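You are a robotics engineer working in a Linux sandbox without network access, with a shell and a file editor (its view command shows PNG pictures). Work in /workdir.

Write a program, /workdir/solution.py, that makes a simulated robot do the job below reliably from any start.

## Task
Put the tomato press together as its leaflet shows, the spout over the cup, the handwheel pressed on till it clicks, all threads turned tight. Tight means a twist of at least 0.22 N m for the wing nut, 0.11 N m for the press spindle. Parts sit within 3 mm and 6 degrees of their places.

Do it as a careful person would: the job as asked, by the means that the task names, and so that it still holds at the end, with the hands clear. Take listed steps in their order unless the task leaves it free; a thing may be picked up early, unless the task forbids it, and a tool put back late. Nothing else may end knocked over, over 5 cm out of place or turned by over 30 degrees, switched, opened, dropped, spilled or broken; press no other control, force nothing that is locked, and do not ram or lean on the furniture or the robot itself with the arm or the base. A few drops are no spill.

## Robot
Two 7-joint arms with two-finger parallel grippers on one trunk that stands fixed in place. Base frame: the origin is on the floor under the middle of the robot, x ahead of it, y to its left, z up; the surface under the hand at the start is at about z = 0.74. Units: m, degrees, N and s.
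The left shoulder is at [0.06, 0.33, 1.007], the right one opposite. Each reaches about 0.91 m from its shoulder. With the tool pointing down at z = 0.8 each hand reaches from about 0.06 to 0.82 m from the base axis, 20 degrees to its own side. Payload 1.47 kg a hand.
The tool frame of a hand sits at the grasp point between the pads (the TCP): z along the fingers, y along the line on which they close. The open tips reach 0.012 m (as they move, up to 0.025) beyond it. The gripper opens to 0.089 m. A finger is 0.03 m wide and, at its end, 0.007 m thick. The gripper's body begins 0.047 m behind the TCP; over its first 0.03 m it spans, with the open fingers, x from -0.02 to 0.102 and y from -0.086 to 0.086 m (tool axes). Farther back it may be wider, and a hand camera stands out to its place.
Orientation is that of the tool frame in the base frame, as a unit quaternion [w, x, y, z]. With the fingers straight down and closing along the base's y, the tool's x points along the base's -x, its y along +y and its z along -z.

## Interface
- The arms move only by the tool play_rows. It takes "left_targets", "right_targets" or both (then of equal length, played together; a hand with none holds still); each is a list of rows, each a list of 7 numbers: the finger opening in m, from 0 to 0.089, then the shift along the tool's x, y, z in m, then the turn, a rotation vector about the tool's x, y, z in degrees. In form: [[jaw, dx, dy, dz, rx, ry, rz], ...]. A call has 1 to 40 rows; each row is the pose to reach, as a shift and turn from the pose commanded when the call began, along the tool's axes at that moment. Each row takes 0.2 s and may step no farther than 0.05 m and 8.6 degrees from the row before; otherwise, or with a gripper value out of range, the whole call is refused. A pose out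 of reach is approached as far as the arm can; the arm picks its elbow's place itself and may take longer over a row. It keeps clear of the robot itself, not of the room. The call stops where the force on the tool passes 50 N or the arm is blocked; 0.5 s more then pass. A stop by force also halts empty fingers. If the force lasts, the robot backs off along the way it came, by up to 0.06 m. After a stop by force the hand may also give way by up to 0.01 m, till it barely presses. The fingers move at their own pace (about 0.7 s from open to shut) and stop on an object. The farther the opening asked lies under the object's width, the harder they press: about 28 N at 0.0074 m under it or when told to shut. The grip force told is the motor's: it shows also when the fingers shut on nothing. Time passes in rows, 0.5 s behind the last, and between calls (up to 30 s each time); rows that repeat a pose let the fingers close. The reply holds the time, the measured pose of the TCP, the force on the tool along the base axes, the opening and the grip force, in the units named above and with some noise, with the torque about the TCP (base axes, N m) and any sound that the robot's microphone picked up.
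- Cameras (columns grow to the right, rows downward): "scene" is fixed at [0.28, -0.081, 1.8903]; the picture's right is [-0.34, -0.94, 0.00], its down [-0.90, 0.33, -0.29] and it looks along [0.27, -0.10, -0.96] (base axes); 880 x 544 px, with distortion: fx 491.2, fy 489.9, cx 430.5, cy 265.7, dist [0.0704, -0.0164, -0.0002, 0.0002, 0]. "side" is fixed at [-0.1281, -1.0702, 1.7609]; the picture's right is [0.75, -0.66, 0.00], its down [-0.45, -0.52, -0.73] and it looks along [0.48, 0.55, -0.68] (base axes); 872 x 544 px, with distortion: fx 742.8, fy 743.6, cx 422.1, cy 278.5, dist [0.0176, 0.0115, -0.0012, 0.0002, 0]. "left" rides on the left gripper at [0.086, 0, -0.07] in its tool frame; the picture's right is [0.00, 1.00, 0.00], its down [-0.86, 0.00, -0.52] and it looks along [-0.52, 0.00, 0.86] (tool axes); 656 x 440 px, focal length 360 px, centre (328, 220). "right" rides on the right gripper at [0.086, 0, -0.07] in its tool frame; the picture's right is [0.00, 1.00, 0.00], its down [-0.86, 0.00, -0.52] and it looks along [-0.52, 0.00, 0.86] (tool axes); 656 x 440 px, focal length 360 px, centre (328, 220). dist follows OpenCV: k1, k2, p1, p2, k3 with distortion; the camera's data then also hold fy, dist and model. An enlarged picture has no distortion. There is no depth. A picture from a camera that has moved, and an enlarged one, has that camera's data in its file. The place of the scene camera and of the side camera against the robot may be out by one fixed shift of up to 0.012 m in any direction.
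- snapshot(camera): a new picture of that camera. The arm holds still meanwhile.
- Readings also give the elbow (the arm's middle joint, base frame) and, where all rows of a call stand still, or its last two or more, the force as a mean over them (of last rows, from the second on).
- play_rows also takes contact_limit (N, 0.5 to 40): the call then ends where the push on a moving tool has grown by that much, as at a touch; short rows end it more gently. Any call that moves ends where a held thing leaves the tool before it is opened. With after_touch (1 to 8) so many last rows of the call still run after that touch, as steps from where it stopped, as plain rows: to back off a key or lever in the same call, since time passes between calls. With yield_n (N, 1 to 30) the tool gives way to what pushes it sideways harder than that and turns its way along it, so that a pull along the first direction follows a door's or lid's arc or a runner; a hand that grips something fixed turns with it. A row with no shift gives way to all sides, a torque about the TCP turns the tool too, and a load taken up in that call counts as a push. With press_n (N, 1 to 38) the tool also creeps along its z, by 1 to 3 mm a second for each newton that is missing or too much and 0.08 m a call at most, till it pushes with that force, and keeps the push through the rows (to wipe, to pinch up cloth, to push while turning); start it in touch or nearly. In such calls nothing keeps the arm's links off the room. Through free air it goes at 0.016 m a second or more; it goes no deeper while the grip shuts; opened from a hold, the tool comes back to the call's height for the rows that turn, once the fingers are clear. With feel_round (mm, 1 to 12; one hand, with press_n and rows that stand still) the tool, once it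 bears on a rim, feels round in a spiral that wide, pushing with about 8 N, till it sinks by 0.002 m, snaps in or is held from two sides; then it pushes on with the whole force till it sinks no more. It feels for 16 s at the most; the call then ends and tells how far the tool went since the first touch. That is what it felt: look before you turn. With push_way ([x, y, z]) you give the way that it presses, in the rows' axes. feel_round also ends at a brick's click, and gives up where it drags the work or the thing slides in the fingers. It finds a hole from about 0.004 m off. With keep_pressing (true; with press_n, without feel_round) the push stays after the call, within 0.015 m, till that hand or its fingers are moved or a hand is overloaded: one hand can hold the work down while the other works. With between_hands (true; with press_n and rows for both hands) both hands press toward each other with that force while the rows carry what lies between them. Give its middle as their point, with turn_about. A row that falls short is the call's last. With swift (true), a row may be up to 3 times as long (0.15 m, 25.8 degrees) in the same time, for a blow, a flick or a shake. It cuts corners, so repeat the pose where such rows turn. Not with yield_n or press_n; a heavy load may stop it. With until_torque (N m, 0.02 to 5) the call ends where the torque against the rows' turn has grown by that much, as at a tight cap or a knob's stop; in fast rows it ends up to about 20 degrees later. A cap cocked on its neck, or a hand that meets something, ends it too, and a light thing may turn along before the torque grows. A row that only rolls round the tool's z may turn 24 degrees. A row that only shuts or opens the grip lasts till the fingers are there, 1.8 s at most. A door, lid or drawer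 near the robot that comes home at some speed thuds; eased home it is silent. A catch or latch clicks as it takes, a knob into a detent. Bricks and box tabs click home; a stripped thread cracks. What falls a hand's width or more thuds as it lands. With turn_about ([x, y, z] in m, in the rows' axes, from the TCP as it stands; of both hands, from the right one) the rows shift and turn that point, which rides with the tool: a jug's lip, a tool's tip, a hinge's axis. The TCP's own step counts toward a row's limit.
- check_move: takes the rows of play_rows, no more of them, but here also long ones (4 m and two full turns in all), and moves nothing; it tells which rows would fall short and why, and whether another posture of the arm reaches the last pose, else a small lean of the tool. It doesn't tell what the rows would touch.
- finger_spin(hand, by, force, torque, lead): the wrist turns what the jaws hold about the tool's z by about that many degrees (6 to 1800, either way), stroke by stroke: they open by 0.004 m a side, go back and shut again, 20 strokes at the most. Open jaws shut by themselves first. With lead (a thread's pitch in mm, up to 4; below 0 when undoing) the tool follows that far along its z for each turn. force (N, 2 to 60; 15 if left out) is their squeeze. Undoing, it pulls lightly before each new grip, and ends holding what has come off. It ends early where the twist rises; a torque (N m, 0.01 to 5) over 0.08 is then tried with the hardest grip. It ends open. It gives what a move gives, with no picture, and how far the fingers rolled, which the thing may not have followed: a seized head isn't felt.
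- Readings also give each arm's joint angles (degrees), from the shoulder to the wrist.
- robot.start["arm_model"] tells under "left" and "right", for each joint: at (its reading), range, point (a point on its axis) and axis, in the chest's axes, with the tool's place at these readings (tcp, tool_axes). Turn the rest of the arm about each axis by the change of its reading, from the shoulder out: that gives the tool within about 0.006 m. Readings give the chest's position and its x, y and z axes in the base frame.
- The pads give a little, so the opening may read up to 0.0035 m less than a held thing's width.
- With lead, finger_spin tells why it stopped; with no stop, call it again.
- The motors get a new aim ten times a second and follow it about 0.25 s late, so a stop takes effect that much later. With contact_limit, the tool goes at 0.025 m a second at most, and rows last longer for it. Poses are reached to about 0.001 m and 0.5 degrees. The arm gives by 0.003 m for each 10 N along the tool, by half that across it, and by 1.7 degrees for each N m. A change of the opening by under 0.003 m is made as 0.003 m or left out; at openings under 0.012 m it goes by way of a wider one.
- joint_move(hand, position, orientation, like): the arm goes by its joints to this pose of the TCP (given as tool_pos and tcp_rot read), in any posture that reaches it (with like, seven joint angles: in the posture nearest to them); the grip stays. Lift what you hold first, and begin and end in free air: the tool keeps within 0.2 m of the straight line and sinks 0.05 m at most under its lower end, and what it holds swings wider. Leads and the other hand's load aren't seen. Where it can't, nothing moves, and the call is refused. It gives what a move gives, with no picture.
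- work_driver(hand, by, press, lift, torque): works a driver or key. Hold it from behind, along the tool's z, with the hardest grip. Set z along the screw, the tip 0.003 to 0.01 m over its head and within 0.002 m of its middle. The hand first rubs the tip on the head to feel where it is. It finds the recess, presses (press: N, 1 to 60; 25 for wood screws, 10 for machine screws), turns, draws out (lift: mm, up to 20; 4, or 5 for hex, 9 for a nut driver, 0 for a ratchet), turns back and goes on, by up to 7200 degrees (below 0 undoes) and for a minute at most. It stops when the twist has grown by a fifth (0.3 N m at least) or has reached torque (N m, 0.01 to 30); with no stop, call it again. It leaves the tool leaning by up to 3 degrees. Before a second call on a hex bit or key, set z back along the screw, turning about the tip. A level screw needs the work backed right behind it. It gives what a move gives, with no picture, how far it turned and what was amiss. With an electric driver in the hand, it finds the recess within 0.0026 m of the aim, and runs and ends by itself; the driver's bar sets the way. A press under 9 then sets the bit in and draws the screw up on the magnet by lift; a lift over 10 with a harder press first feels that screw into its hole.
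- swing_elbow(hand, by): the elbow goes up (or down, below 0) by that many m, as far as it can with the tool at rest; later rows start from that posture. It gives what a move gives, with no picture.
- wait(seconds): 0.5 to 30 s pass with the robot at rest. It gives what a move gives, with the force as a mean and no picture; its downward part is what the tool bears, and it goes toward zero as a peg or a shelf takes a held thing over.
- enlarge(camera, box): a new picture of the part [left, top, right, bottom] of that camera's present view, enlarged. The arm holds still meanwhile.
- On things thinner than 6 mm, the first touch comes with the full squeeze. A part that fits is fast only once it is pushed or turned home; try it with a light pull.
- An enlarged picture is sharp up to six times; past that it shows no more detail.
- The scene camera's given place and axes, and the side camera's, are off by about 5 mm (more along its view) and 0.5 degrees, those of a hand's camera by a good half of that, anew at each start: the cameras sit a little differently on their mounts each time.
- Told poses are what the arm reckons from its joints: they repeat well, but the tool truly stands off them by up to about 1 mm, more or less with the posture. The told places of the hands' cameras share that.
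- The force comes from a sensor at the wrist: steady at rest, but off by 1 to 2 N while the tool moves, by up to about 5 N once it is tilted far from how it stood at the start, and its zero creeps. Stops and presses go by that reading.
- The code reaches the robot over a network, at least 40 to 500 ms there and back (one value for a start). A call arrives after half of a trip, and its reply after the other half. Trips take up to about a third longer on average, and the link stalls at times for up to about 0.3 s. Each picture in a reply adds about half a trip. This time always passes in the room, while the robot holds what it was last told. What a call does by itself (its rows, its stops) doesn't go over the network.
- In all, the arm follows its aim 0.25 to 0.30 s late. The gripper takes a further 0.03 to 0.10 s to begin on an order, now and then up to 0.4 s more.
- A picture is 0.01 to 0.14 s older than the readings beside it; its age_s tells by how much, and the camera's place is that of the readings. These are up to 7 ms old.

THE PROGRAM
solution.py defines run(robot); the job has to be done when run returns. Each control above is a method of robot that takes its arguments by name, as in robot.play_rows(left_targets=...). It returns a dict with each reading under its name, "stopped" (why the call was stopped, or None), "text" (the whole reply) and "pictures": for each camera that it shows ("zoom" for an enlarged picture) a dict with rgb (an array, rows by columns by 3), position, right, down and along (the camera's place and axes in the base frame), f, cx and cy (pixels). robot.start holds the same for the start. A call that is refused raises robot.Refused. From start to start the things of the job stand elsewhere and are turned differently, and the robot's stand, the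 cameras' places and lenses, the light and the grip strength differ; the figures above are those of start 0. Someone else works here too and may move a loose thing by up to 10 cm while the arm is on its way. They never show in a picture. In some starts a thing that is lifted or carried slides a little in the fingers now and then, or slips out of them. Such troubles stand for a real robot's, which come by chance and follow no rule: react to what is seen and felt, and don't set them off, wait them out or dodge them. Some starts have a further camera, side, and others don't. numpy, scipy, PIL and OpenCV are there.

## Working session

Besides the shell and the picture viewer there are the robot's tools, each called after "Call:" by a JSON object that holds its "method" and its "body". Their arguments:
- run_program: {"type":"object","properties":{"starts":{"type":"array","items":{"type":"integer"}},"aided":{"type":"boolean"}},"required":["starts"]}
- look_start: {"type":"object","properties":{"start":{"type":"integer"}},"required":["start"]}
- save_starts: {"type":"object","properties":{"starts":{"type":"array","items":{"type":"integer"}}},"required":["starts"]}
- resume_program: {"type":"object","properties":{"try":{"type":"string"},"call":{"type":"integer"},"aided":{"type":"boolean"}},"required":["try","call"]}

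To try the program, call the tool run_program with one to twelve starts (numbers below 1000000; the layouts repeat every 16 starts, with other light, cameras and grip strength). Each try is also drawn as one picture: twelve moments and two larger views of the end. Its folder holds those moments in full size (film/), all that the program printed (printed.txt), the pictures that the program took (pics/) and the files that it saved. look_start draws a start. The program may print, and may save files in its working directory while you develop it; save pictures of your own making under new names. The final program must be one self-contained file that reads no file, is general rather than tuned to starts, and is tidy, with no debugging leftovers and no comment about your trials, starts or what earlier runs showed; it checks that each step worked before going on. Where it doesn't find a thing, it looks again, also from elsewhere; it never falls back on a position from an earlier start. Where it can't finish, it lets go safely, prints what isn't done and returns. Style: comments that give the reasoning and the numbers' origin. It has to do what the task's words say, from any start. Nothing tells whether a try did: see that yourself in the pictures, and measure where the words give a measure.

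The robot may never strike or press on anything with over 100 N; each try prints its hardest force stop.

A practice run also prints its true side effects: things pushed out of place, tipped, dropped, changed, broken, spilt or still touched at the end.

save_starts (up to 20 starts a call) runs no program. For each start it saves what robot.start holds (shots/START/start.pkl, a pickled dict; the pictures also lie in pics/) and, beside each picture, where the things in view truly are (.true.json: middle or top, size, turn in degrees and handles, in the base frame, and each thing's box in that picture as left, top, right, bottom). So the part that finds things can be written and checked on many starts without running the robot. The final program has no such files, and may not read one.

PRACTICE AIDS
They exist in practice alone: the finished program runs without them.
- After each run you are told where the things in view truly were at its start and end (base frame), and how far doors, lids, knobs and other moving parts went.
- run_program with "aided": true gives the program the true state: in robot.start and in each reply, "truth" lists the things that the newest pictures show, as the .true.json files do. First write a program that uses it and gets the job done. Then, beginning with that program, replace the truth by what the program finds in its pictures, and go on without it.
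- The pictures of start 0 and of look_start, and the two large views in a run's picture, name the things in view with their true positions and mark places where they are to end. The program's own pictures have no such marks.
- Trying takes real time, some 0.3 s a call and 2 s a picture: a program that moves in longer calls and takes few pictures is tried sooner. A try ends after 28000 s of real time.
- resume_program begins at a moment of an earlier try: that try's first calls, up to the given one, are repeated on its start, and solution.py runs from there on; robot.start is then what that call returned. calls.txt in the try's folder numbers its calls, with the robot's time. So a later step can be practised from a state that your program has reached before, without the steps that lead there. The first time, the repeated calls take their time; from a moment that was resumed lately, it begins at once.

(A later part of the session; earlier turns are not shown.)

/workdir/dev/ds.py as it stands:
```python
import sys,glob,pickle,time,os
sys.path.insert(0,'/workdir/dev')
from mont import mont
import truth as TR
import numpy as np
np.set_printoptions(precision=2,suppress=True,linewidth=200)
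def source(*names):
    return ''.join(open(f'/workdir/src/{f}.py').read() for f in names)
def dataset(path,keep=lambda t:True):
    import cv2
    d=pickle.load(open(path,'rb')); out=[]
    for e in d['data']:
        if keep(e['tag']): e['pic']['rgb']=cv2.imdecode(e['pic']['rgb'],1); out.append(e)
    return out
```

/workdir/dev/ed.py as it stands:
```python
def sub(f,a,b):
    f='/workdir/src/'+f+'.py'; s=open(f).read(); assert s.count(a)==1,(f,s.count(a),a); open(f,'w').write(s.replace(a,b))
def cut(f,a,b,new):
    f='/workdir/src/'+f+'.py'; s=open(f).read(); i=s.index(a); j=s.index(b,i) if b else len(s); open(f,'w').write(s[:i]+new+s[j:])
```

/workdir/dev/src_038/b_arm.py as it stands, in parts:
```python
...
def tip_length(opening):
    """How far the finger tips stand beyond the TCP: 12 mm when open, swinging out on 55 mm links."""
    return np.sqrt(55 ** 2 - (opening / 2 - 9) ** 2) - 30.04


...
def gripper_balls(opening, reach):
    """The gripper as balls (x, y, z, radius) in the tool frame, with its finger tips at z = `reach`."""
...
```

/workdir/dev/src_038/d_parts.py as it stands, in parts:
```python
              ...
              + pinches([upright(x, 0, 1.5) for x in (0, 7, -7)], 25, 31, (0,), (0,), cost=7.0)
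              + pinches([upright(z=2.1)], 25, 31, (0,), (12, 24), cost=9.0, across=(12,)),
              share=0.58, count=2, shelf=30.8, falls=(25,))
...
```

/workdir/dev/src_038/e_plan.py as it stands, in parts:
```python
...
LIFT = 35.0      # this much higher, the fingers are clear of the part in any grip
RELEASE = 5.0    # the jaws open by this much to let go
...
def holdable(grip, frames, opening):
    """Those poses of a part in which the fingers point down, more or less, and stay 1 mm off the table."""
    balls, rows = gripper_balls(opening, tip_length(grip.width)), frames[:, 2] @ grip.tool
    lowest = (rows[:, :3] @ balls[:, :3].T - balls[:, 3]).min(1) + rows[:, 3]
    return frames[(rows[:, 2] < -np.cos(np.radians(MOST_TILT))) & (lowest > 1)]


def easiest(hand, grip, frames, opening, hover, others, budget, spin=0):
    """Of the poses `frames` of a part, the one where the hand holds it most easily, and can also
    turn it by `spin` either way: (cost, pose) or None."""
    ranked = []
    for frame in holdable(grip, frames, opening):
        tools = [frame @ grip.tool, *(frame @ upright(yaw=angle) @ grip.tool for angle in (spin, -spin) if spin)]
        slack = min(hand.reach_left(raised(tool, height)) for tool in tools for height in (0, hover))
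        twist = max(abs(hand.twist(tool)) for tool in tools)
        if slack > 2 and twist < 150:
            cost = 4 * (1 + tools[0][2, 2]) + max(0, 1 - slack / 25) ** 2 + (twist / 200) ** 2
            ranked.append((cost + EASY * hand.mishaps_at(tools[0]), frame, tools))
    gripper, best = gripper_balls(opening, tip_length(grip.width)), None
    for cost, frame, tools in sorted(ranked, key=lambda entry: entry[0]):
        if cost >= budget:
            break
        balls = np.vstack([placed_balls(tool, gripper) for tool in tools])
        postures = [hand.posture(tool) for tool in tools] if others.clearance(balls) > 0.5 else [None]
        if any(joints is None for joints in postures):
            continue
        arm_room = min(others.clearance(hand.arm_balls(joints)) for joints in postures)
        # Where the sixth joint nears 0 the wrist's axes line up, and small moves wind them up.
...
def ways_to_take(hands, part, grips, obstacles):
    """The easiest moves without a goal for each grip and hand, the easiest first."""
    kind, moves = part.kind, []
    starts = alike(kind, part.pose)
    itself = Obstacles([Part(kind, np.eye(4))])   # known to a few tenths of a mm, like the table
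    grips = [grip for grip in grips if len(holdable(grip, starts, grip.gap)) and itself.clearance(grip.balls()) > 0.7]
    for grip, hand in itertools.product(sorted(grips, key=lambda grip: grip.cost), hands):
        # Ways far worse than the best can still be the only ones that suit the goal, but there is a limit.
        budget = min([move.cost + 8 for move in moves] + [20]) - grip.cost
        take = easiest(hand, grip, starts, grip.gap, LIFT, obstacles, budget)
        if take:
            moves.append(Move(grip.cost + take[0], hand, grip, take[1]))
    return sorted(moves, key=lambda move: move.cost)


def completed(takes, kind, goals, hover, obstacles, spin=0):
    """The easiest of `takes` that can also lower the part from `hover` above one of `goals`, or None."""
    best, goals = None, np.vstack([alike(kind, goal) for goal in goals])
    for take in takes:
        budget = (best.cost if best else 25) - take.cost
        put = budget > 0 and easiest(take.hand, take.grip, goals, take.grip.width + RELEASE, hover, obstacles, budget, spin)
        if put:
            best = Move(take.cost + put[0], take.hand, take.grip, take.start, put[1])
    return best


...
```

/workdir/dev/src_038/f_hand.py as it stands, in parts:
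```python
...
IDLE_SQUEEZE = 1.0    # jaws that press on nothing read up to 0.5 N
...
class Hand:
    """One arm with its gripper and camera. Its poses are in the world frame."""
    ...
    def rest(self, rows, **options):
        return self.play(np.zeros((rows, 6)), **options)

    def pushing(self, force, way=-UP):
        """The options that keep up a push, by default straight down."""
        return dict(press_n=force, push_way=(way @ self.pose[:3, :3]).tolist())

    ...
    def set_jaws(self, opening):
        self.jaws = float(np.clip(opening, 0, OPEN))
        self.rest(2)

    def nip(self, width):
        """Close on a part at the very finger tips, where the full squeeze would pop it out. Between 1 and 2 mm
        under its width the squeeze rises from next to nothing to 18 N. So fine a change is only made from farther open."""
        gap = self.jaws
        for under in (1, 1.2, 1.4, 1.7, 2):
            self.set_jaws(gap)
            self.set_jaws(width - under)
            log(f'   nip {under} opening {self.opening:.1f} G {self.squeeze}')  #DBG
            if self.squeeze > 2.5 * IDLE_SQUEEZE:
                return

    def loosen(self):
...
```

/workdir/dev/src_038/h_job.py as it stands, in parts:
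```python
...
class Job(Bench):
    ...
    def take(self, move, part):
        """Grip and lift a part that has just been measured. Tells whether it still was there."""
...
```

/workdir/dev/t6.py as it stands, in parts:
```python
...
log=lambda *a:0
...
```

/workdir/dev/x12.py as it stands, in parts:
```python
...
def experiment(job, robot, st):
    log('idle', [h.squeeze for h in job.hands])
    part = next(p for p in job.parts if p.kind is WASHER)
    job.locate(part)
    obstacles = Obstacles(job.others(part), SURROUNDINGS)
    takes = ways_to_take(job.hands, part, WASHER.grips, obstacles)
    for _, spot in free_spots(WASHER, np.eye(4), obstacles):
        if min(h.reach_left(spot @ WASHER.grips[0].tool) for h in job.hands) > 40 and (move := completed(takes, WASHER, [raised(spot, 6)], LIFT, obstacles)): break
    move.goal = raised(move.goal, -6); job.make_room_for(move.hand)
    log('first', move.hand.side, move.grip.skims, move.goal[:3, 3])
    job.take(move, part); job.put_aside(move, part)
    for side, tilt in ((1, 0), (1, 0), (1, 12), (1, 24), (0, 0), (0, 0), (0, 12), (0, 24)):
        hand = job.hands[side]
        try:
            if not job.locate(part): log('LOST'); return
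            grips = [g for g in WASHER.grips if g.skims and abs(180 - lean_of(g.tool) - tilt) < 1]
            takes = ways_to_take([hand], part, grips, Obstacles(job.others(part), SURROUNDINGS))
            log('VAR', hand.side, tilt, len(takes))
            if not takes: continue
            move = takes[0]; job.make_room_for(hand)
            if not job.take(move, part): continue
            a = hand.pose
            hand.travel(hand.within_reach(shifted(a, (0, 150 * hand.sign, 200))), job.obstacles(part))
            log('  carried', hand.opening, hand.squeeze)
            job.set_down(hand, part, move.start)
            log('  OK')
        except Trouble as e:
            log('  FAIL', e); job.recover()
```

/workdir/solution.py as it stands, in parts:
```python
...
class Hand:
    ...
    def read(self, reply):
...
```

```bash
cd /workdir/dev; cat > p.py <<'E'
from ed import *
sub('e_plan', '''def easiest(hand, grip, frames, opening, hover, others, budget, spin=0):
    """Of the poses `frames` of a part, the one where the hand holds it most easily, and can also
    turn it by `spin` either way: (cost, pose) or None."""
    ranked = []
    for frame in holdable(grip, frames, opening):''', '''def easiest(hand, grip, frames, openings, hover, others, budget, spin=0):
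    """Of the poses `frames` of a part, the one where the hand holds it most easily, has room for its jaws at
    each of `openings` and can also turn it by `spin` either way: (cost, pose) or None."""
    ranked = []
    for frame in holdable(grip, frames, max(openings)):''')
sub('e_plan', "    gripper, best = gripper_balls(opening, tip_length(grip.width)), None\n",
              "    gripper, best = np.vstack([gripper_balls(opening, tip_length(grip.width)) for opening in openings]), None\n")
sub('e_plan', "        take = easiest(hand, grip, starts, grip.gap, LIFT, obstacles, budget)\n",
              "        take = easiest(hand, grip, starts, (grip.gap, grip.width), LIFT, obstacles, budget)\n")
sub('e_plan', "easiest(take.hand, take.grip, goals, take.grip.width + RELEASE, hover, obstacles, budget, spin)",
              "easiest(take.hand, take.grip, goals, [take.grip.width + RELEASE], hover, obstacles, budget, spin)")
sub('d_parts', "(0,), (12, 24), cost=9.0", "(0,), (24,), cost=9.0")
sub('f_hand', '''        """Close on a part at the very finger tips, where the full squeeze would pop it out. Between 1 and 2 mm
        under its width the squeeze rises from next to nothing to 18 N. So fine a change is only made from farther open."""
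        gap = self.jaws
        for under in (1, 1.2, 1.4, 1.7, 2):
            self.set_jaws(gap)
            self.set_jaws(width - under)
            log(f'   nip {under} opening {self.opening:.1f} G {self.squeeze}')  #DBG
            if self.squeeze > 2.5 * IDLE_SQUEEZE:
                return
''', '''        """Close on a part at the very finger tips, where the full squeeze would pop it out. The 2 to 3 N that
        hold it come somewhere between 1 and 2 mm under its width. So fine a change is only made from farther open."""
        gap = self.jaws
        for under in (1.2, 1.5, 1.8, 2.1):
            for opening in (gap, width - under):
                with contextlib.suppress(Trouble):   # so light a hold comes and goes, which the robot tells as a slip
                    self.set_jaws(opening)
            log(f'   nip {under} opening {self.opening:.1f} G {self.squeeze}')  #DBG
            if self.squeeze > 2 * IDLE_SQUEEZE:
                return
''')
E
python3 p.py; grep -n "easiest(" ../src/*.py | cut -c1-150; (python3 t6.py all 0 1 2 3 4 5 6 7 > /tmp/new_a.txt) & python3 t6.py all 8 9 10 11 12 13 14 15 > /tmp/new_b.txt; wait; python3 - <<'E'
import re
b=open('/tmp/base_a.txt').readlines()+open('/tmp/base_b.txt').readlines()
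n=open('/tmp/new_a.txt').readlines()+open('/tmp/new_b.txt').readlines()
for x,y in zip(b,n):
    f=lambda s:[re.sub(r'\(\d+s\)','',t).strip() for t in re.split(r' (?=[a-z]+:)',s.strip())]
    print(f(x)[0],[(p,q) for p,q in zip(f(x),f(y)) if p!=q], re.findall(r'\(\d+s\)',y))
E
```

```text
../src/e_plan.py:65:def easiest(hand, grip, frames, openings, hover, others, budget, spin=0):
../src/e_plan.py:105:        take = easiest(hand, grip, starts, (grip.gap, grip.width), LIFT, obstacles, budget)
../src/e_plan.py:116:        put = budget > 0 and easiest(take.hand, take.grip, goals, [take.grip.width + RELEASE], hover, obstacles, budget, spin)
0: [] ['(6s)', '(7s)', '(6s)', '(6s)', '(5s)']
1: [('wash:r4.1/t19', 'wash:r4.8/t20')] ['(5s)', '(5s)', '(4s)', '(5s)']
2: [] ['(6s)', '(7s)', '(4s)']
3: [] ['(5s)', '(7s)', '(5s)']
4: [] ['(7s)', '(8s)', '(5s)', '(8s)']
5: [('wash:r4.1/t19', 'wash:r4.8/t20')] ['(7s)', '(10s)', '(5s)', '(5s)', '(7s)']
6: [('wash:r4.4/t20', 'wash:r4.9/t20')] ['(5s)', '(7s)', '(5s)', '(6s)', '(5s)']
7: [('wash:r4.3/t20', 'wash:r4.8/t20')] ['(6s)']
8: [] ['(6s)', '(8s)', '(7s)']
9: [('wash:r2.8/t9', 'wash:r2.9/t9')] ['(6s)', '(6s)', '(4s)']
10: [('wash:r3.9/t9', 'wash:r4.0/t9')] ['(6s)', '(7s)', '(7s)', '(4s)']
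11: [('wash:r3.6/t9', 'wash:r3.8/t9')] ['(6s)', '(7s)', '(5s)', '(5s)']
12: [] ['(6s)', '(6s)', '(4s)', '(5s)', '(5s)', '(6s)']
13: [('wash:r4.3/t20', 'wash:r4.9/t20')] ['(7s)', '(7s)', '(4s)', '(7s)']
14: [('wash:r2.8/t9', 'wash:r2.9/t9')] ['(8s)', '(8s)', '(7s)', '(4s)', '(5s)', '(7s)', '(5s)']
15: [] ['(6s)', '(6s)', '(4s)']
```

```bash
cd /workdir; sed -i 's/((1, 0), (1, 0), (1, 12), (1, 24), (0, 0), (0, 0), (0, 12), (0, 24))/((1, 0), (1, 0), (1, 24), (0, 0), (0, 0), (0, 24))/' dev/x12.py; cat dev/build.sh; dev/build.sh - 99 dev/x12.py; python3 -c "import ast;ast.parse(open('solution.py').read())"
```

```text
#!/bin/bash
# usage: build.sh [resume_state|-] [last_step] [experiment file]
cd /workdir; R=${1:--}; [ "$R" = - ] && R=None || R="'/workdir/runs/$R'"
{ cat src/[a-h]_*.py; echo "RESUME = $R; LAST = ${2:-99}"; cat dev/harness.py; [ -n "$3" ] && cat $3; } > solution.py; python3 -c "import solution"
```

Call:
{"method": "run_program", "body": {"starts": [124,126,116,113]}}

```text
start 124: the program ran to its end; ended at 868 s after 370 calls; force stops 0; side effects: none; picture: runs/039_start124/film.png
truly, at the start (base frame, m): juice cup middle [0.448, 0.254, 0.77], turned -74.0 degrees; seed sieve middle [0.493, 0.364, 0.75], turned -4.0 degrees; juice pan middle [0.71, 0.369, 0.751], turned -89.0 degrees; drain tray middle [0.524, 0.546, 0.749], turned -16.0 degrees; press basket middle [0.57, -0.085, 0.776], turned -90.0 degrees; pressing plate middle [0.707, -0.083, 0.781], turned -85.0 degrees; thrust pad middle [0.572, -0.294, 0.751], turned -58.0 degrees; spacer tube middle [0.622, -0.219, 0.814], turned -113.0 degrees; washer middle [0.557, -0.192, 0.772], turned -113.0 degrees; spacer tube middle [0.674, -0.242, 0.814], turned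 -113.0 degrees; washer middle [0.536, -0.241, 0.772], turned -113.0 degrees; crossbeam middle [0.794, 0.055, 0.748], turned -90.0 degrees; wing nut middle [0.758, -0.227, 0.751], turned 151.0 degrees; wing nut middle [0.794, -0.302, 0.751], turned 145.0 degrees; press spindle middle [0.475, -0.009, 0.753], turned 37.0 degrees; handwheel middle [0.86, -0.182, 0.754], turned -169.0 degrees
truly, at the end (base frame, m): juice cup middle [0.448, 0.254, 0.77], turned -74.0 degrees; seed sieve middle [0.493, 0.364, 0.75], turned -4.0 degrees; juice pan middle [0.71, 0.369, 0.751], turned -89.0 degrees; drain tray middle [0.524, 0.546, 0.749], turned -16.0 degrees; press basket middle [0.57, -0.085, 0.776], turned -90.0 degrees; pressing plate middle [0.707, -0.083, 0.781], turned -85.0 degrees; thrust pad middle [0.572, -0.294, 0.751], turned -58.0 degrees; spacer tube middle [0.622, -0.219, 0.814], turned -113.0 degrees; washer middle [0.557, -0.192, 0.772], turned -113.0 degrees; spacer tube middle [0.674, -0.242, 0.814], turned -113.0 degrees; washer middle [0.443, 0.115, 0.741], turned -60.0 degrees; crossbeam middle [0.794, 0.055, 0.748], turned -90.0 degrees; wing nut middle [0.758, -0.227, 0.751], turned 151.0 degrees; wing nut middle [0.794, -0.302, 0.751], turned 145.0 degrees; press spindle middle [0.475, -0.009, 0.753], turned 37.0 degrees; handwheel middle [0.86, -0.182, 0.754], turned -169.0 degrees

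start 126: the program ran to its end; ended at 855 s after 397 calls; force stops 0; side effects: none; picture: runs/039_start126/film.png
truly, at the start (base frame, m): juice cup middle [0.425, 0.226, 0.77], turned -174.0 degrees; seed sieve middle [0.464, 0.104, 0.75], turned 114.0 degrees; juice pan middle [0.69, 0.499, 0.751], turned 64.0 degrees; drain tray middle [0.442, 0.378, 0.749], turned 167.0 degrees; press basket middle [0.574, -0.08, 0.776], turned -96.0 degrees; pressing plate middle [0.829, -0.099, 0.781], turned 176.0 degrees; thrust pad middle [0.482, -0.106, 0.749], turned 104.0 degrees; spacer tube middle [0.628, -0.184, 0.814], turned -86.0 degrees; washer middle [0.558, -0.189, 0.772], turned -86.0 degrees; spacer tube middle [0.685, -0.18, 0.814], turned -86.0 degrees; washer middle [0.562, -0.243, 0.772], turned -86.0 degrees; crossbeam middle [0.789, 0.173, 0.748], turned -88.0 degrees; wing nut middle [0.758, -0.343, 0.751], turned -169.0 degrees; wing nut middle [0.658, -0.32, 0.751], turned -98.0 degrees; press spindle middle [0.588, -0.375, 0.753], turned -98.0 degrees; handwheel middle [0.819, -0.226, 0.754], turned 158.0 degrees
truly, at the end (base frame, m): juice cup middle [0.425, 0.226, 0.77], turned -174.0 degrees; seed sieve middle [0.464, 0.104, 0.75], turned 114.0 degrees; juice pan middle [0.69, 0.499, 0.751], turned 64.0 degrees; drain tray middle [0.442, 0.378, 0.749], turned 167.0 degrees; press basket middle [0.574, -0.08, 0.776], turned -96.0 degrees; pressing plate middle [0.829, -0.099, 0.781], turned 176.0 degrees; thrust pad middle [0.482, -0.106, 0.749], turned 104.0 degrees; spacer tube middle [0.628, -0.184, 0.814], turned -86.0 degrees; washer middle [0.382, 0.022, 0.741], turned -67.0 degrees; spacer tube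 middle [0.685, -0.18, 0.814], turned -86.0 degrees; washer middle [0.562, -0.243, 0.772], turned -86.0 degrees; crossbeam middle [0.789, 0.173, 0.748], turned -88.0 degrees; wing nut middle [0.758, -0.343, 0.751], turned -169.0 degrees; wing nut middle [0.658, -0.32, 0.751], turned -98.0 degrees; press spindle middle [0.588, -0.375, 0.753], turned -98.0 degrees; handwheel middle [0.819, -0.226, 0.754], turned 158.0 degrees

start 116: the program ran to its end; ended at 915 s after 384 calls; force stops 0; side effects: none; picture: runs/039_start116/film.png
truly, at the start (base frame, m): juice cup middle [0.423, -0.065, 0.77], turned 63.0 degrees; seed sieve middle [0.363, 0.07, 0.75], turned -51.0 degrees; juice pan middle [0.648, 0.053, 0.751], turned -81.0 degrees; drain tray middle [0.623, 0.253, 0.749], turned -174.0 degrees; press basket middle [0.369, -0.254, 0.776], turned -165.0 degrees; pressing plate middle [0.669, -0.42, 0.781], turned -93.0 degrees; thrust pad middle [0.547, -0.448, 0.749], turned 166.0 degrees; spacer tube middle [0.606, -0.531, 0.814], turned -91.0 degrees; washer middle [0.536, -0.53, 0.772], turned -91.0 degrees; spacer tube middle [0.663, -0.532, 0.814], turned -91.0 degrees; washer middle [0.535, -0.584, 0.772], turned -91.0 degrees; crossbeam middle [0.731, -0.24, 0.748], turned -102.0 degrees; wing nut middle [0.311, -0.557, 0.751], turned 59.0 degrees; wing nut middle [0.755, -0.503, 0.751], turned 21.0 degrees; press spindle middle [0.36, -0.493, 0.753], turned 149.0 degrees; handwheel middle [0.899, -0.367, 0.754], turned 125.0 degrees
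truly, at the end (base frame, m): juice cup middle [0.423, -0.065, 0.77], turned 63.0 degrees; seed sieve middle [0.363, 0.07, 0.75], turned -51.0 degrees; juice pan middle [0.648, 0.053, 0.751], turned -81.0 degrees; drain tray middle [0.623, 0.253, 0.749], turned -174.0 degrees; press basket middle [0.369, -0.254, 0.776], turned -165.0 degrees; pressing plate middle [0.669, -0.42, 0.781], turned -93.0 degrees; thrust pad middle [0.547, -0.448, 0.749], turned 166.0 degrees; spacer tube middle [0.606, -0.531, 0.814], turned -91.0 degrees; washer middle [0.337, -0.108, 0.741], turned -56.0 degrees; spacer tube middle [0.663, -0.532, 0.814], turned -91.0 degrees; washer middle [0.535, -0.584, 0.772], turned -91.0 degrees; crossbeam middle [0.731, -0.24, 0.748], turned -102.0 degrees; wing nut middle [0.311, -0.557, 0.751], turned 59.0 degrees; wing nut middle [0.755, -0.503, 0.751], turned 21.0 degrees; press spindle middle [0.36, -0.493, 0.753], turned 149.0 degrees; handwheel middle [0.899, -0.367, 0.754], turned 125.0 degrees

start 113: the program ran to its end; ended at 828 s after 386 calls; force stops 0; side effects: none; picture: runs/039_start113/film.png
truly, at the start (base frame, m): juice cup middle [0.408, 0.094, 0.77], turned -50.0 degrees; seed sieve middle [0.513, 0.343, 0.75], turned -124.0 degrees; juice pan middle [0.669, 0.264, 0.751], turned -89.0 degrees; drain tray middle [0.709, 0.49, 0.749], turned 25.0 degrees; press basket middle [0.564, -0.186, 0.776], turned 10.0 degrees; pressing plate middle [0.697, -0.19, 0.781], turned -80.0 degrees; thrust pad middle [0.712, -0.423, 0.749], turned -118.0 degrees; spacer tube middle [0.662, -0.294, 0.814], turned -93.0 degrees; washer middle [0.592, -0.291, 0.772], turned -93.0 degrees; spacer tube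 middle [0.719, -0.298, 0.814], turned -93.0 degrees; washer middle [0.589, -0.345, 0.772], turned -93.0 degrees; crossbeam middle [0.759, 0.005, 0.748], turned 91.0 degrees; wing nut middle [0.444, -0.26, 0.751], turned 19.0 degrees; wing nut middle [0.912, -0.193, 0.751], turned -151.0 degrees; press spindle middle [0.583, -0.455, 0.753], turned -79.0 degrees; handwheel middle [0.814, -0.199, 0.754], turned -91.0 degrees
truly, at the end (base frame, m): juice cup middle [0.408, 0.094, 0.77], turned -50.0 degrees; seed sieve middle [0.513, 0.343, 0.75], turned -124.0 degrees; juice pan middle [0.669, 0.264, 0.751], turned -89.0 degrees; drain tray middle [0.709, 0.49, 0.749], turned 25.0 degrees; press basket middle [0.564, -0.186, 0.776], turned 10.0 degrees; pressing plate middle [0.697, -0.19, 0.781], turned -80.0 degrees; thrust pad middle [0.712, -0.423, 0.749], turned -118.0 degrees; spacer tube middle [0.662, -0.294, 0.814], turned -93.0 degrees; washer middle [0.447, -0.022, 0.741], turned -129.0 degrees; spacer tube middle [0.719, -0.298, 0.814], turned -93.0 degrees; washer middle [0.589, -0.345, 0.772], turned -93.0 degrees; crossbeam middle [0.759, 0.005, 0.748], turned 91.0 degrees; wing nut middle [0.444, -0.26, 0.751], turned 19.0 degrees; wing nut middle [0.912, -0.193, 0.751], turned -151.0 degrees; press spindle middle [0.583, -0.455, 0.753], turned -79.0 degrees; handwheel middle [0.814, -0.199, 0.754], turned -91.0 degrees
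```

```bash
cd /workdir; for s in 124 126 116 113; do echo == $s; grep -E 'VAR|nip|OK|FAIL|STOP|held slide|skim|carried' runs/039_start$s/log.txt | sed -E 's/^\[[0-9]+\] +//; s/opening //; s/ width.*//; s/ F \[.*//' | cut -c1-70 | tr '\n' '|' | sed 's/VAR/\nVAR/g'; echo; done
```

```text
== 124
held slide -0.3|held slide -0.4|
VAR right 0 3|skim at [ 0.4  0.3 -1.3]|nip 1.2 24.0 G 1.8|nip 1.5 24.0 G 2.5|held slide 0.0|carried 24.0 2.9|held slide 0.0|OK|
VAR right 0 3|skim at [-0.2  0.3 -1.6]|nip 1.2 24.5 G 0.0|nip 1.5 24.5 G 2.8|held slide 0.2|carried 24.5 1.9|held slide 0.2|OK|
VAR right 24 1|skim at [ 0.3  0.6 -0.7]|nip 1.2 24.5 G 0.1|nip 1.5 23.2 G 0.0|nip 1.8 23.2 G 0.0|nip 2.1 22.5 G 0.2|FAIL the jaws closed to 22 mm on the washer|
VAR left 0 3|skim at [-0.5  0.  -1.7]|nip 1.2 24.8 G 2.4|held slide -0.1|carried 24.8 2.1|held slide -0.1|OK|
VAR left 0 3|skim at [-0.  -0.2 -1.6]|nip 1.2 24.5 G 1.4|nip 1.5 24.5 G 2.2|held slide 0.3|carried 24.5 2.6|held slide 0.4|OK|
VAR left 24 1|skim at [-0.5 -0.4 -1.2]|nip 1.2 24.0 G 0.0|nip 1.5 24.0 G 0.1|nip 1.8 22.7 G 0.2|nip 2.1 22.7 G 0.3|FAIL the jaws closed to 23 mm on the washer|
== 126
held slide -0.1|held slide -0.1|
VAR right 0 3|skim at [-0.1 -0.2 -1.5]|nip 1.2 24.5 G 0.6|STOP stopped in row 2 (right hand): the held thing left the tool; the |nip 1.5 24.1 G 0.0|nip 1.8 23.1 G 0.0|nip 2.1 23.1 G 0.0|FAIL the jaws closed to 23 mm on the washer|
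VAR right 0 3|skim at [ 0.1 -0.1 -1.3]|STOP stopped in row 1 (right hand): the held thing left the tool; the |nip 1.2 23.4 G 0.2|nip 1.5 23.4 G 0.1|nip 1.8 22.7 G 0.1|nip 2.1 22.7 G 0.1|FAIL the jaws closed to 23 mm on the washer|
VAR right 24 1|skim at [ 0.2 -0.  -0.8]|nip 1.2 24.1 G 0.3|nip 1.5 24.1 G 0.0|nip 1.8 24.1 G 2.1|held slide 0.7|carried 24.1 1.8|held slide 0.7|OK|
VAR left 0 3|skim at [-0.5 -0.5 -2.2]|nip 1.2 24.8 G 5.4|held slide -0.1|carried 24.8 4.6|held slide -0.1|OK|
VAR left 0 3|skim at [ 0.2  0.4 -2. ]|nip 1.2 24.1 G 0.3|STOP stopped in row 2 (left hand): the held thing left the tool; the c|nip 1.5 24.1 G 0.5|nip 1.8 22.7 G 0.0|nip 2.1 22.7 G 0.0|FAIL the jaws closed to 23 mm on the washer|
VAR left 24 1|skim at [ 0.1 -0.2 -1.3]|nip 1.2 24.1 G 0.2|nip 1.5 23.1 G 1.0|nip 1.8 23.1 G 0.4|nip 2.1 23.1 G 0.1|FAIL the jaws closed to 23 mm on the washer|
== 116
held slide -0.0|held slide -0.1|
VAR right 0 3|skim at [-0.2  0.1 -1.7]|nip 1.2 24.4 G 2.6|held slide 0.2|carried 24.4 2.4|held slide 0.2|OK|
VAR right 0 3|skim at [-0.1  0.  -1.5]|nip 1.2 24.4 G 0.5|nip 1.5 24.4 G 2.3|held slide 0.1|carried 24.4 2.4|held slide 0.1|OK|
VAR right 24 1|skim at [-0.  -0.  -1.1]|nip 1.2 24.0 G 0.7|nip 1.5 23.5 G 0.0|nip 1.8 22.9 G 0.4|nip 2.1 22.9 G 0.1|FAIL the jaws closed to 23 mm on the washer|
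VAR left 0 3|skim at [-0.4 -0.3 -1.6]|nip 1.2 24.9 G 1.6|STOP stopped in row 2 (left hand): the held thing left the tool; the c|nip 1.5 23.5 G 0.0|nip 1.8 23.5 G 0.1|nip 2.1 22.4 G 0.0|FAIL the jaws closed to 22 mm on the washer|
VAR left 0 3|skim at [ 0.2 -0.3 -2. ]|nip 1.2 23.5 G 0.5|nip 1.5 23.5 G 0.0|nip 1.8 23.5 G 2.0|nip 2.1 23.5 G 2.8|held slide -0.5|carried 23.5 2.8|held slide -0.5|OK|
VAR left 24 1|skim at [-0.7 -0.4 -1.4]|nip 1.2 23.5 G 0.0|nip 1.5 23.5 G 0.1|nip 1.8 23.5 G 0.0|nip 2.1 22.9 G 0.4|FAIL the jaws closed to 23 mm on the washer|
== 113
held slide 1.5|held slide 1.6|
VAR right 0 3|skim at [ 0.3  0.3 -1.3]|nip 1.2 24.9 G 3.8|held slide 0.9|carried 24.9 3.6|held slide 1.0|OK|
VAR right 0 3|skim at [-0.1 -0.  -1.4]|STOP stopped in row 2 (right hand): the held thing left the tool; the |nip 1.2 23.7 G 0.1|nip 1.5 23.7 G 0.2|nip 1.8 23.7 G 0.0|nip 2.1 22.5 G 0.1|FAIL the jaws closed to 22 mm on the washer|
VAR right 24 1|skim at [-0.1 -0.1 -0.6]|nip 1.2 24.0 G 0.4|nip 1.5 24.0 G 1.9|nip 1.8 24.0 G 2.2|held slide 0.3|carried 24.0 2.2|held slide 0.3|OK|
VAR left 0 3|skim at [ 0.1 -0.5 -1.7]|STOP stopped in row 2 (left hand): the held thing left the tool; the c|nip 1.2 24.9 G 2.5|FAIL the washer is no longer in the fingers|
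VAR left 0 3|skim at [-0.  -0.1 -2. ]|STOP stopped in row 2 (left hand): the held thing left the tool; the c|nip 1.2 24.9 G 3.2|STOP stopped in row 7 (left hand): the held thing left the tool; the c|FAIL the part slipped out of the left hand|
VAR left 24 1|skim at [-0.1  0.  -1.5]|nip 1.2 24.0 G 0.8|nip 1.5 23.7 G 0.6|nip 1.8 23.1 G 0.4|nip 2.1 23.1 G 0.3|FAIL the jaws closed to 23 mm on the washer|
```

```bash
cd /workdir; cat dev/x11.py; cat runs/034*/log.txt | grep -v -E 'travel|start |unwind' | cut -c1-170 | head -120; echo; grep -c . runs/034*/log.txt; for r in 025 030 035; do grep -h -E "TROUBLE" runs/${r}_start*/log.txt | sed -E 's/^\[[0-9]+\] +//' ; done | sort | uniq -c | sort -rn | head -20; grep -h Trouble runs/037*/printed.txt | sort | uniq -c
```

```text
# washer pinch variants
def experiment(job, robot, st):
    hand = job.hands[1]
    hand.set_jaws(36); hand.go(raised(hand.pose, 35), pace=8)
    part = min((p for p in job.parts if p.kind is WASHER and not p.mounted), key=lambda p: p.pose[2, 3])
    part.pose[2, 3] = 0
    def G(): return float(hand.reply['right_gripper_force'])
    grip = [g for g in WASHER.grips if g.skims][0]
    for press, target, tilt in VARIANTS:
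        try:
            hand.set_jaws(31)
            def tool_of(frame):
                return upright(*frame[:3, 3]) @ upright(z=1.5) @ tool_turn(hand.bearing(frame[:3, 3]), tilt) @ pose((12 * (tilt > 0), 0, -tip_length(25)))
            hand.settle(raised(tool_of(part.pose), LIFT), within=1)
            view = hand.close_up(apply(part.pose, WASHER.edges[:, :3]), 15)
            sweep = Sweep([view], part.middle, 25, 1.0)
            frame, share = best_fit(fit_resting([view], WASHER, f, (2, 1.2, 0.7, 0.4)) for _, f in sweep.peaks(WASHER.edges, [np.eye(4)], 3, 3))
            part.pose = frame; tool = tool_of(frame)
            log('VAR', press, target, tilt, 'share', share, frame[:3, 3])
            hand.settle(raised(tool, 4))
            hand.move(raised(tool, -4), pace=0.6, contact_limit=2)
            z0 = hand.pose[2, 3]
            log('  touch', (hand.pose - tool)[:3, 3], hand.force)
            if press:
                hand.rest(5, **hand.pushing(press)); log('  pressed', hand.pose[2, 3] - z0, hand.force)
            hand.jaws = target
            hand.rest(5, **(hand.pushing(press) if press else {}))
            log('  closed', hand.opening, 'G', G(), 'dz', hand.pose[2, 3] - z0, hand.force)
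            hand.move(raised(tool, 25), pace=3, hold=2)
            log('  lifted', hand.opening, 'G', G(), hand.force)
            v = hand.close_up(apply(hand.pose @ inv(tool) @ frame, WASHER.edges[:, :3]), 15); shot(v, WASHER, hand.pose @ inv(tool) @ frame, 'held')
            log('  truth', [(t['centre'], t['tilt']) for t in robot.last.get('truth', []) if 'washer' in t['name']])
            a = hand.pose
            hand.move(shifted(a, (0, 60, 30)), shifted(a, (0, 0, 60)) @ upright(yaw=40), a, pace=30, hold=2)
            log('  carried', hand.opening, 'G', G())
            hand.move(raised(tool, 0.5), pace=3, hold=2)
        except Trouble as e:
            log('  FAIL', e)
        hand.set_jaws(31); hand.go(raised(tool, LIFT), pace=8)
VARIANTS = [(0, 24, 0), (5, 17, 0), (10, 17, 0), (5, 23, 0), (5, 24, 0), (0, 23, 0), (15, 22, 0), (5, 23, 12), (5, 17, 12)]
[773] VAR 0 24 0 share 0.99 [-202.23 -194.35    0.  ]
[777]   touch [ 0.51  0.23 -2.22] [0.2 0.  0.9]
[778]   closed 24.8 G 2.7 dz 0.2 [0.3 0.2 0.9]
[779]   lifted 24.8 G 2.6 [ 0.1  0.2 -0.2]
[780]   truth [([0.417, -0.429, 0.768], 180), ([0.491, -0.601, 0.772], 0)]
[781]   carried 24.8 G 3.6
[788] VAR 5 17 0 share 0.99 [-203.09 -194.37    0.  ]
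[792]   touch [ 0.06 -0.24 -2.02] [0.4 0.3 0.4]
[793]   pressed -0.1 [-1.5  0.6  5.2]
[794]   closed 24.8 G 21.9 dz 0.5 [-0.6 -1.   4.7]
[795] STOP stopped in row 3 (right hand): the held thing left the tool; the commanded pose is now the measured one [0.4 0.4 0.3]
[795] stopped in row 3 (right hand): the held thing left the tool; the commanded pose  of 11 at [-204. -194.   30.]
[795]   FAIL the part slipped out of the right hand
[800] VAR 10 17 0 share 0.99 [-201.86 -191.45    0.  ]
[804]   touch [ 0.34  0.64 -2.12] [-0.3  0.   0.6]
[805]   pressed -0.1 [-3.9  1.1 10.2]
[806]   closed 24.8 G 21.1 dz 0.2 [-1.6  0.7  9.8]
[807] STOP stopped in row 5 (right hand): the held thing left the tool; the commanded pose is now the measured one [ 0.  -0.1 -0.4]
[807] stopped in row 5 (right hand): the held thing left the tool; the commanded pose  of 11 at [-202. -191.   32.]
[807]   FAIL the part slipped out of the right hand
[812] VAR 5 23 0 share 0.99 [-201.85 -187.23    0.  ]
[816]   touch [ 0.03 -0.19 -2.12] [-0.1 -0.2  0.6]
[817]   pressed 0.0 [-2.   0.2  5.2]
[818]   closed 24.8 G 17.6 dz 0.2 [-1.2  0.   5.1]
[819]   lifted 24.8 G 18.0 [ 0.2 -0.2  0. ]
[820]   truth [([0.417, -0.422, 0.767], 180), ([0.491, -0.601, 0.772], 0)]
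[821]   carried 24.8 G 18.1
[827] VAR 5 24 0 share 0.99 [-202.64 -187.05    0.  ]
[831]   touch [ 0.03 -0.06 -2.12] [0.  0.3 0.2]
[832]   pressed -0.1 [-2.   0.8  5. ]
[833]   closed 24.8 G 3.9 dz 0.2 [0.8 0.7 3.6]
[834]   lifted 24.8 G 4.1 [0.3 0.1 0.5]
[835]   truth [([0.416, -0.423, 0.766], 180), ([0.491, -0.601, 0.772], 0)]
[836]   carried 24.8 G 4.3
[842] VAR 0 23 0 share 0.97 [-203.41 -186.67    0.  ]
[846]   touch [ 0.3  -0.14 -1.92] [-0.2  0.   0.3]
[847] STOP stopped in row 5 (right hand): the held thing left the tool; the commanded pose is now the measured one [ 0.  -0.1  2. ]
[847] stopped in row 5 (right hand): the held thing left the tool; the commanded pose  of 5 at [-203. -187.   27.]
[847]   FAIL the part slipped out of the right hand
[852] VAR 15 22 0 share 0.99 [-203.33 -185.44    0.  ]
[856]   touch [-0.19  0.03 -2.12] [-0.2  0.2  0.6]
[857]   pressed -0.2 [-6.   1.6 15.4]
[858]   closed 24.8 G 17.9 dz 0.2 [-5.3  1.5 16.8]
[859]   lifted 24.8 G 18.6 [0.  0.  0.2]
[860]   truth [([0.415, -0.421, 0.762], 180), ([0.491, -0.601, 0.772], 0)]
[861]   carried 24.8 G 18.5
[867] VAR 5 23 12 share 0.99 [-203.39 -185.48    0.  ]
[871]   touch [ 0.01  0.   -1.37] [0.3 1.  0.3]
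[872]   pressed 0.0 [-1.5  1.   5.3]
[873]   closed 24.3 G 16.7 dz 0.3 [-1.2  1.5  5.2]
[874] STOP stopped in row 3 (right hand): the held thing left the tool; the commanded pose is now the measured one [0.5 0.6 0.4]
[874] stopped in row 3 (right hand): the held thing left the tool; the commanded pose  of 11 at [-197. -187.   33.]
[874]   FAIL the part slipped out of the right hand
[880] VAR 5 17 12 share 0.97 [-202.98 -187.89    0.  ]
[884]   touch [-0.09 -0.25 -1.47] [0.8 0.7 0.4]
[885]   pressed 0.0 [0.  1.1 3.3]
[886] STOP stopped in row 3 (right hand): the held thing left the tool; the commanded pose is now the measured one [0.4 0.7 1.5]
[886] stopped in row 3 (right hand): the held thing left the tool; the commanded pose  of 5 at [-196. -190.   29.]
[886]   FAIL the part slipped out of the right hand
[888] END real 1000.39 cpu 1.59

60
      8 TROUBLE the part slipped out of the right hand
      6 TROUBLE the fingers met something on their way to the crossbeam
      5 TROUBLE the thread of the wing nut does not take
      5 TROUBLE neither hand finds a way to take the wing nut
      4 TROUBLE the part slipped out of the left hand
      4 TROUBLE the pad stops 5 mm over its seat
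      4 TROUBLE the pad is nowhere to be seen
      4 TROUBLE it found no way there; nothing moved
      2 TROUBLE the washer stops 10 mm over its seat
      2 TROUBLE the crossbeam has slid too far in the fingers to be carried
      1 TROUBLE the washer stops 9 mm over its seat
      1 TROUBLE the tray has slid too far in the fingers to be carried
      1 TROUBLE the spindle has slid too far in the fingers to be carried
      1 TROUBLE the pad stops 4 mm over its seat
      1 TROUBLE the handwheel stops 3 mm over its seat
      1 TROUBLE the cup has slid too far in the fingers to be carried
      2 Trouble: neither hand finds a way to take the washer.
      1 Trouble: the jaws closed to 19 mm on the washer.
      5 Trouble: the jaws closed to 20 mm on the washer.
      1 Trouble: the jaws closed to 23 mm on the washer.
      4 Trouble: the jaws closed to 24 mm on the washer.
      1 Trouble: the jaws closed to 25 mm on the washer.
      1 Trouble: the part slipped out of the left hand.
      4 Trouble: the part slipped out of the right hand.
```

```bash
cd /workdir/dev; cat > x13.py <<'E'
# washer nip variants
VARIANT = ['A']
def _nip(self, width):
    gap = self.jaws; v = VARIANT[0]
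    opts = self.pushing(4) if v == 'B' else {}
    for under in (1, 1.2, 1.4, 1.7, 2) if v == 'A' else (1, 1.3, 1.6, 2):
        self.set_jaws(gap)
        if opts: self.rest(4, **opts)
        self.jaws = width - under
        self.rest(4 if opts else 2, **opts)
        log(f'   nip {under} opening {self.opening:.1f} G {self.squeeze} Fz {self.force[2]:.0f}')
        if self.squeeze > 2 * IDLE_SQUEEZE:
            return
Hand.nip = _nip
E
sed -n '2,$p' x12.py | sed 's/for side, tilt in .*/for side, tilt, VARIANT[0] in [(s, t, v) for s in (1, 0) for t in (0, 0, 24) for v in "AB"]:/; s/log(.VAR., hand.side/log("VAR", VARIANT[0], hand.side/' >> x13.py; tail -22 x13.py | head -10; cd ..; dev/build.sh - 99 dev/x13.py
```

```text
    for _, spot in free_spots(WASHER, np.eye(4), obstacles):
        if min(h.reach_left(spot @ WASHER.grips[0].tool) for h in job.hands) > 40 and (move := completed(takes, WASHER, [raised(spot, 6)], LIFT, obstacles)): break
    move.goal = raised(move.goal, -6); job.make_room_for(move.hand)
    log('first', move.hand.side, move.grip.skims, move.goal[:3, 3])
    job.take(move, part); job.put_aside(move, part)
    for side, tilt, VARIANT[0] in [(s, t, v) for s in (1, 0) for t in (0, 0, 24) for v in "AB"]:
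        hand = job.hands[side]
        try:
            if not job.locate(part): log('LOST'); return
            grips = [g for g in WASHER.grips if g.skims and abs(180 - lean_of(g.tool) - tilt) < 1]
```

Call:
{"method": "run_program", "body": {"starts": [124,126,116,113]}}

```text
start 124: the program ran to its end; ended at 1521 s after 622 calls; force stops 0; side effects: none; picture: runs/040_start124/film.png
truly, at the start (base frame, m): juice cup middle [0.448, 0.254, 0.77], turned -74.0 degrees; seed sieve middle [0.493, 0.364, 0.75], turned -4.0 degrees; juice pan middle [0.71, 0.369, 0.751], turned -89.0 degrees; drain tray middle [0.524, 0.546, 0.749], turned -16.0 degrees; press basket middle [0.57, -0.085, 0.776], turned -90.0 degrees; pressing plate middle [0.707, -0.083, 0.781], turned -85.0 degrees; thrust pad middle [0.572, -0.294, 0.751], turned -58.0 degrees; spacer tube middle [0.622, -0.219, 0.814], turned -113.0 degrees; washer middle [0.557, -0.192, 0.772], turned -113.0 degrees; spacer tube middle [0.674, -0.242, 0.814], turned -113.0 degrees; washer middle [0.536, -0.241, 0.772], turned -113.0 degrees; crossbeam middle [0.794, 0.055, 0.748], turned -90.0 degrees; wing nut middle [0.758, -0.227, 0.751], turned 151.0 degrees; wing nut middle [0.794, -0.302, 0.751], turned 145.0 degrees; press spindle middle [0.475, -0.009, 0.753], turned 37.0 degrees; handwheel middle [0.86, -0.182, 0.754], turned -169.0 degrees
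truly, at the end (base frame, m): juice cup middle [0.448, 0.254, 0.77], turned -74.0 degrees; seed sieve middle [0.493, 0.364, 0.75], turned -4.0 degrees; juice pan middle [0.71, 0.369, 0.751], turned -89.0 degrees; drain tray middle [0.524, 0.546, 0.749], turned -16.0 degrees; press basket middle [0.57, -0.085, 0.776], turned -90.0 degrees; pressing plate middle [0.707, -0.083, 0.781], turned -85.0 degrees; thrust pad middle [0.572, -0.294, 0.751], turned -58.0 degrees; spacer tube middle [0.622, -0.219, 0.814], turned -113.0 degrees; washer middle [0.557, -0.192, 0.772], turned -113.0 degrees; spacer tube middle [0.674, -0.242, 0.814], turned -113.0 degrees; washer middle [0.439, 0.108, 0.741], turned -37.0 degrees; crossbeam middle [0.794, 0.055, 0.748], turned -90.0 degrees; wing nut middle [0.758, -0.227, 0.751], turned 151.0 degrees; wing nut middle [0.794, -0.302, 0.751], turned 145.0 degrees; press spindle middle [0.475, -0.009, 0.753], turned 37.0 degrees; handwheel middle [0.86, -0.182, 0.754], turned -169.0 degrees

start 126: the program ran to its end; ended at 1420 s after 634 calls; force stops 0; side effects: none; picture: runs/040_start126/film.png
truly, at the start (base frame, m): juice cup middle [0.425, 0.226, 0.77], turned -174.0 degrees; seed sieve middle [0.464, 0.104, 0.75], turned 114.0 degrees; juice pan middle [0.69, 0.499, 0.751], turned 64.0 degrees; drain tray middle [0.442, 0.378, 0.749], turned 167.0 degrees; press basket middle [0.574, -0.08, 0.776], turned -96.0 degrees; pressing plate middle [0.829, -0.099, 0.781], turned 176.0 degrees; thrust pad middle [0.482, -0.106, 0.749], turned 104.0 degrees; spacer tube middle [0.628, -0.184, 0.814], turned -86.0 degrees; washer middle [0.558, -0.189, 0.772], turned -86.0 degrees; spacer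 tube middle [0.685, -0.18, 0.814], turned -86.0 degrees; washer middle [0.562, -0.243, 0.772], turned -86.0 degrees; crossbeam middle [0.789, 0.173, 0.748], turned -88.0 degrees; wing nut middle [0.758, -0.343, 0.751], turned -169.0 degrees; wing nut middle [0.658, -0.32, 0.751], turned -98.0 degrees; press spindle middle [0.588, -0.375, 0.753], turned -98.0 degrees; handwheel middle [0.819, -0.226, 0.754], turned 158.0 degrees
truly, at the end (base frame, m): juice cup middle [0.425, 0.226, 0.77], turned -174.0 degrees; seed sieve middle [0.464, 0.104, 0.75], turned 114.0 degrees; juice pan middle [0.69, 0.499, 0.751], turned 64.0 degrees; drain tray middle [0.442, 0.378, 0.749], turned 167.0 degrees; press basket middle [0.574, -0.08, 0.776], turned -96.0 degrees; pressing plate middle [0.829, -0.099, 0.781], turned 176.0 degrees; thrust pad middle [0.482, -0.106, 0.749], turned 104.0 degrees; spacer tube middle [0.628, -0.184, 0.814], turned -86.0 degrees; washer middle [0.391, 0.025, 0.741], turned -54.0 degrees; spacer tube middle [0.685, -0.18, 0.814], turned -86.0 degrees; washer middle [0.562, -0.243, 0.772], turned -86.0 degrees; crossbeam middle [0.789, 0.173, 0.748], turned -88.0 degrees; wing nut middle [0.758, -0.343, 0.751], turned -169.0 degrees; wing nut middle [0.658, -0.32, 0.751], turned -98.0 degrees; press spindle middle [0.588, -0.375, 0.753], turned -98.0 degrees; handwheel middle [0.819, -0.226, 0.754], turned 158.0 degrees

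start 116: the program ran to its end; ended at 1569 s after 628 calls; force stops 0; side effects: none; picture: runs/040_start116/film.png
truly, at the start (base frame, m): juice cup middle [0.423, -0.065, 0.77], turned 63.0 degrees; seed sieve middle [0.363, 0.07, 0.75], turned -51.0 degrees; juice pan middle [0.648, 0.053, 0.751], turned -81.0 degrees; drain tray middle [0.623, 0.253, 0.749], turned -174.0 degrees; press basket middle [0.369, -0.254, 0.776], turned -165.0 degrees; pressing plate middle [0.669, -0.42, 0.781], turned -93.0 degrees; thrust pad middle [0.547, -0.448, 0.749], turned 166.0 degrees; spacer tube middle [0.606, -0.531, 0.814], turned -91.0 degrees; washer middle [0.536, -0.53, 0.772], turned -91.0 degrees; spacer tube middle [0.663, -0.532, 0.814], turned -91.0 degrees; washer middle [0.535, -0.584, 0.772], turned -91.0 degrees; crossbeam middle [0.731, -0.24, 0.748], turned -102.0 degrees; wing nut middle [0.311, -0.557, 0.751], turned 59.0 degrees; wing nut middle [0.755, -0.503, 0.751], turned 21.0 degrees; press spindle middle [0.36, -0.493, 0.753], turned 149.0 degrees; handwheel middle [0.899, -0.367, 0.754], turned 125.0 degrees
truly, at the end (base frame, m): juice cup middle [0.423, -0.065, 0.77], turned 63.0 degrees; seed sieve middle [0.363, 0.07, 0.75], turned -51.0 degrees; juice pan middle [0.648, 0.053, 0.751], turned -81.0 degrees; drain tray middle [0.623, 0.253, 0.749], turned -174.0 degrees; press basket middle [0.369, -0.254, 0.776], turned -165.0 degrees; pressing plate middle [0.669, -0.42, 0.781], turned -93.0 degrees; thrust pad middle [0.547, -0.448, 0.749], turned 166.0 degrees; spacer tube middle [0.606, -0.531, 0.814], turned -91.0 degrees; washer middle [0.327, -0.11, 0.741], turned 120.0 degrees; spacer tube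 middle [0.663, -0.532, 0.814], turned -91.0 degrees; washer middle [0.535, -0.584, 0.772], turned -91.0 degrees; crossbeam middle [0.731, -0.24, 0.748], turned -102.0 degrees; wing nut middle [0.311, -0.557, 0.751], turned 59.0 degrees; wing nut middle [0.755, -0.503, 0.751], turned 21.0 degrees; press spindle middle [0.36, -0.493, 0.753], turned 149.0 degrees; handwheel middle [0.899, -0.367, 0.754], turned 125.0 degrees

start 113: the program ran to its end; ended at 1179 s after 590 calls; force stops 0; side effects: none; picture: runs/040_start113/film.png
truly, at the start (base frame, m): juice cup middle [0.408, 0.094, 0.77], turned -50.0 degrees; seed sieve middle [0.513, 0.343, 0.75], turned -124.0 degrees; juice pan middle [0.669, 0.264, 0.751], turned -89.0 degrees; drain tray middle [0.709, 0.49, 0.749], turned 25.0 degrees; press basket middle [0.564, -0.186, 0.776], turned 10.0 degrees; pressing plate middle [0.697, -0.19, 0.781], turned -80.0 degrees; thrust pad middle [0.712, -0.423, 0.749], turned -118.0 degrees; spacer tube middle [0.662, -0.294, 0.814], turned -93.0 degrees; washer middle [0.592, -0.291, 0.772], turned -93.0 degrees; spacer tube middle [0.719, -0.298, 0.814], turned -93.0 degrees; washer middle [0.589, -0.345, 0.772], turned -93.0 degrees; crossbeam middle [0.759, 0.005, 0.748], turned 91.0 degrees; wing nut middle [0.444, -0.26, 0.751], turned 19.0 degrees; wing nut middle [0.912, -0.193, 0.751], turned -151.0 degrees; press spindle middle [0.583, -0.455, 0.753], turned -79.0 degrees; handwheel middle [0.814, -0.199, 0.754], turned -91.0 degrees
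truly, at the end (base frame, m): juice cup middle [0.408, 0.094, 0.77], turned -50.0 degrees; seed sieve middle [0.513, 0.343, 0.75], turned -124.0 degrees; juice pan middle [0.669, 0.264, 0.751], turned -89.0 degrees; drain tray middle [0.709, 0.49, 0.749], turned 25.0 degrees; press basket middle [0.564, -0.186, 0.776], turned 10.0 degrees; pressing plate middle [0.697, -0.19, 0.781], turned -80.0 degrees; thrust pad middle [0.712, -0.423, 0.749], turned -118.0 degrees; spacer tube middle [0.662, -0.294, 0.814], turned -93.0 degrees; washer middle [0.424, 0.009, 0.741], turned 127.0 degrees; spacer tube middle [0.719, -0.298, 0.814], turned -93.0 degrees; washer middle [0.589, -0.345, 0.772], turned -93.0 degrees; crossbeam middle [0.759, 0.005, 0.748], turned 91.0 degrees; wing nut middle [0.444, -0.26, 0.751], turned 19.0 degrees; wing nut middle [0.912, -0.193, 0.751], turned -151.0 degrees; press spindle middle [0.583, -0.455, 0.753], turned -79.0 degrees; handwheel middle [0.814, -0.199, 0.754], turned -91.0 degrees
```

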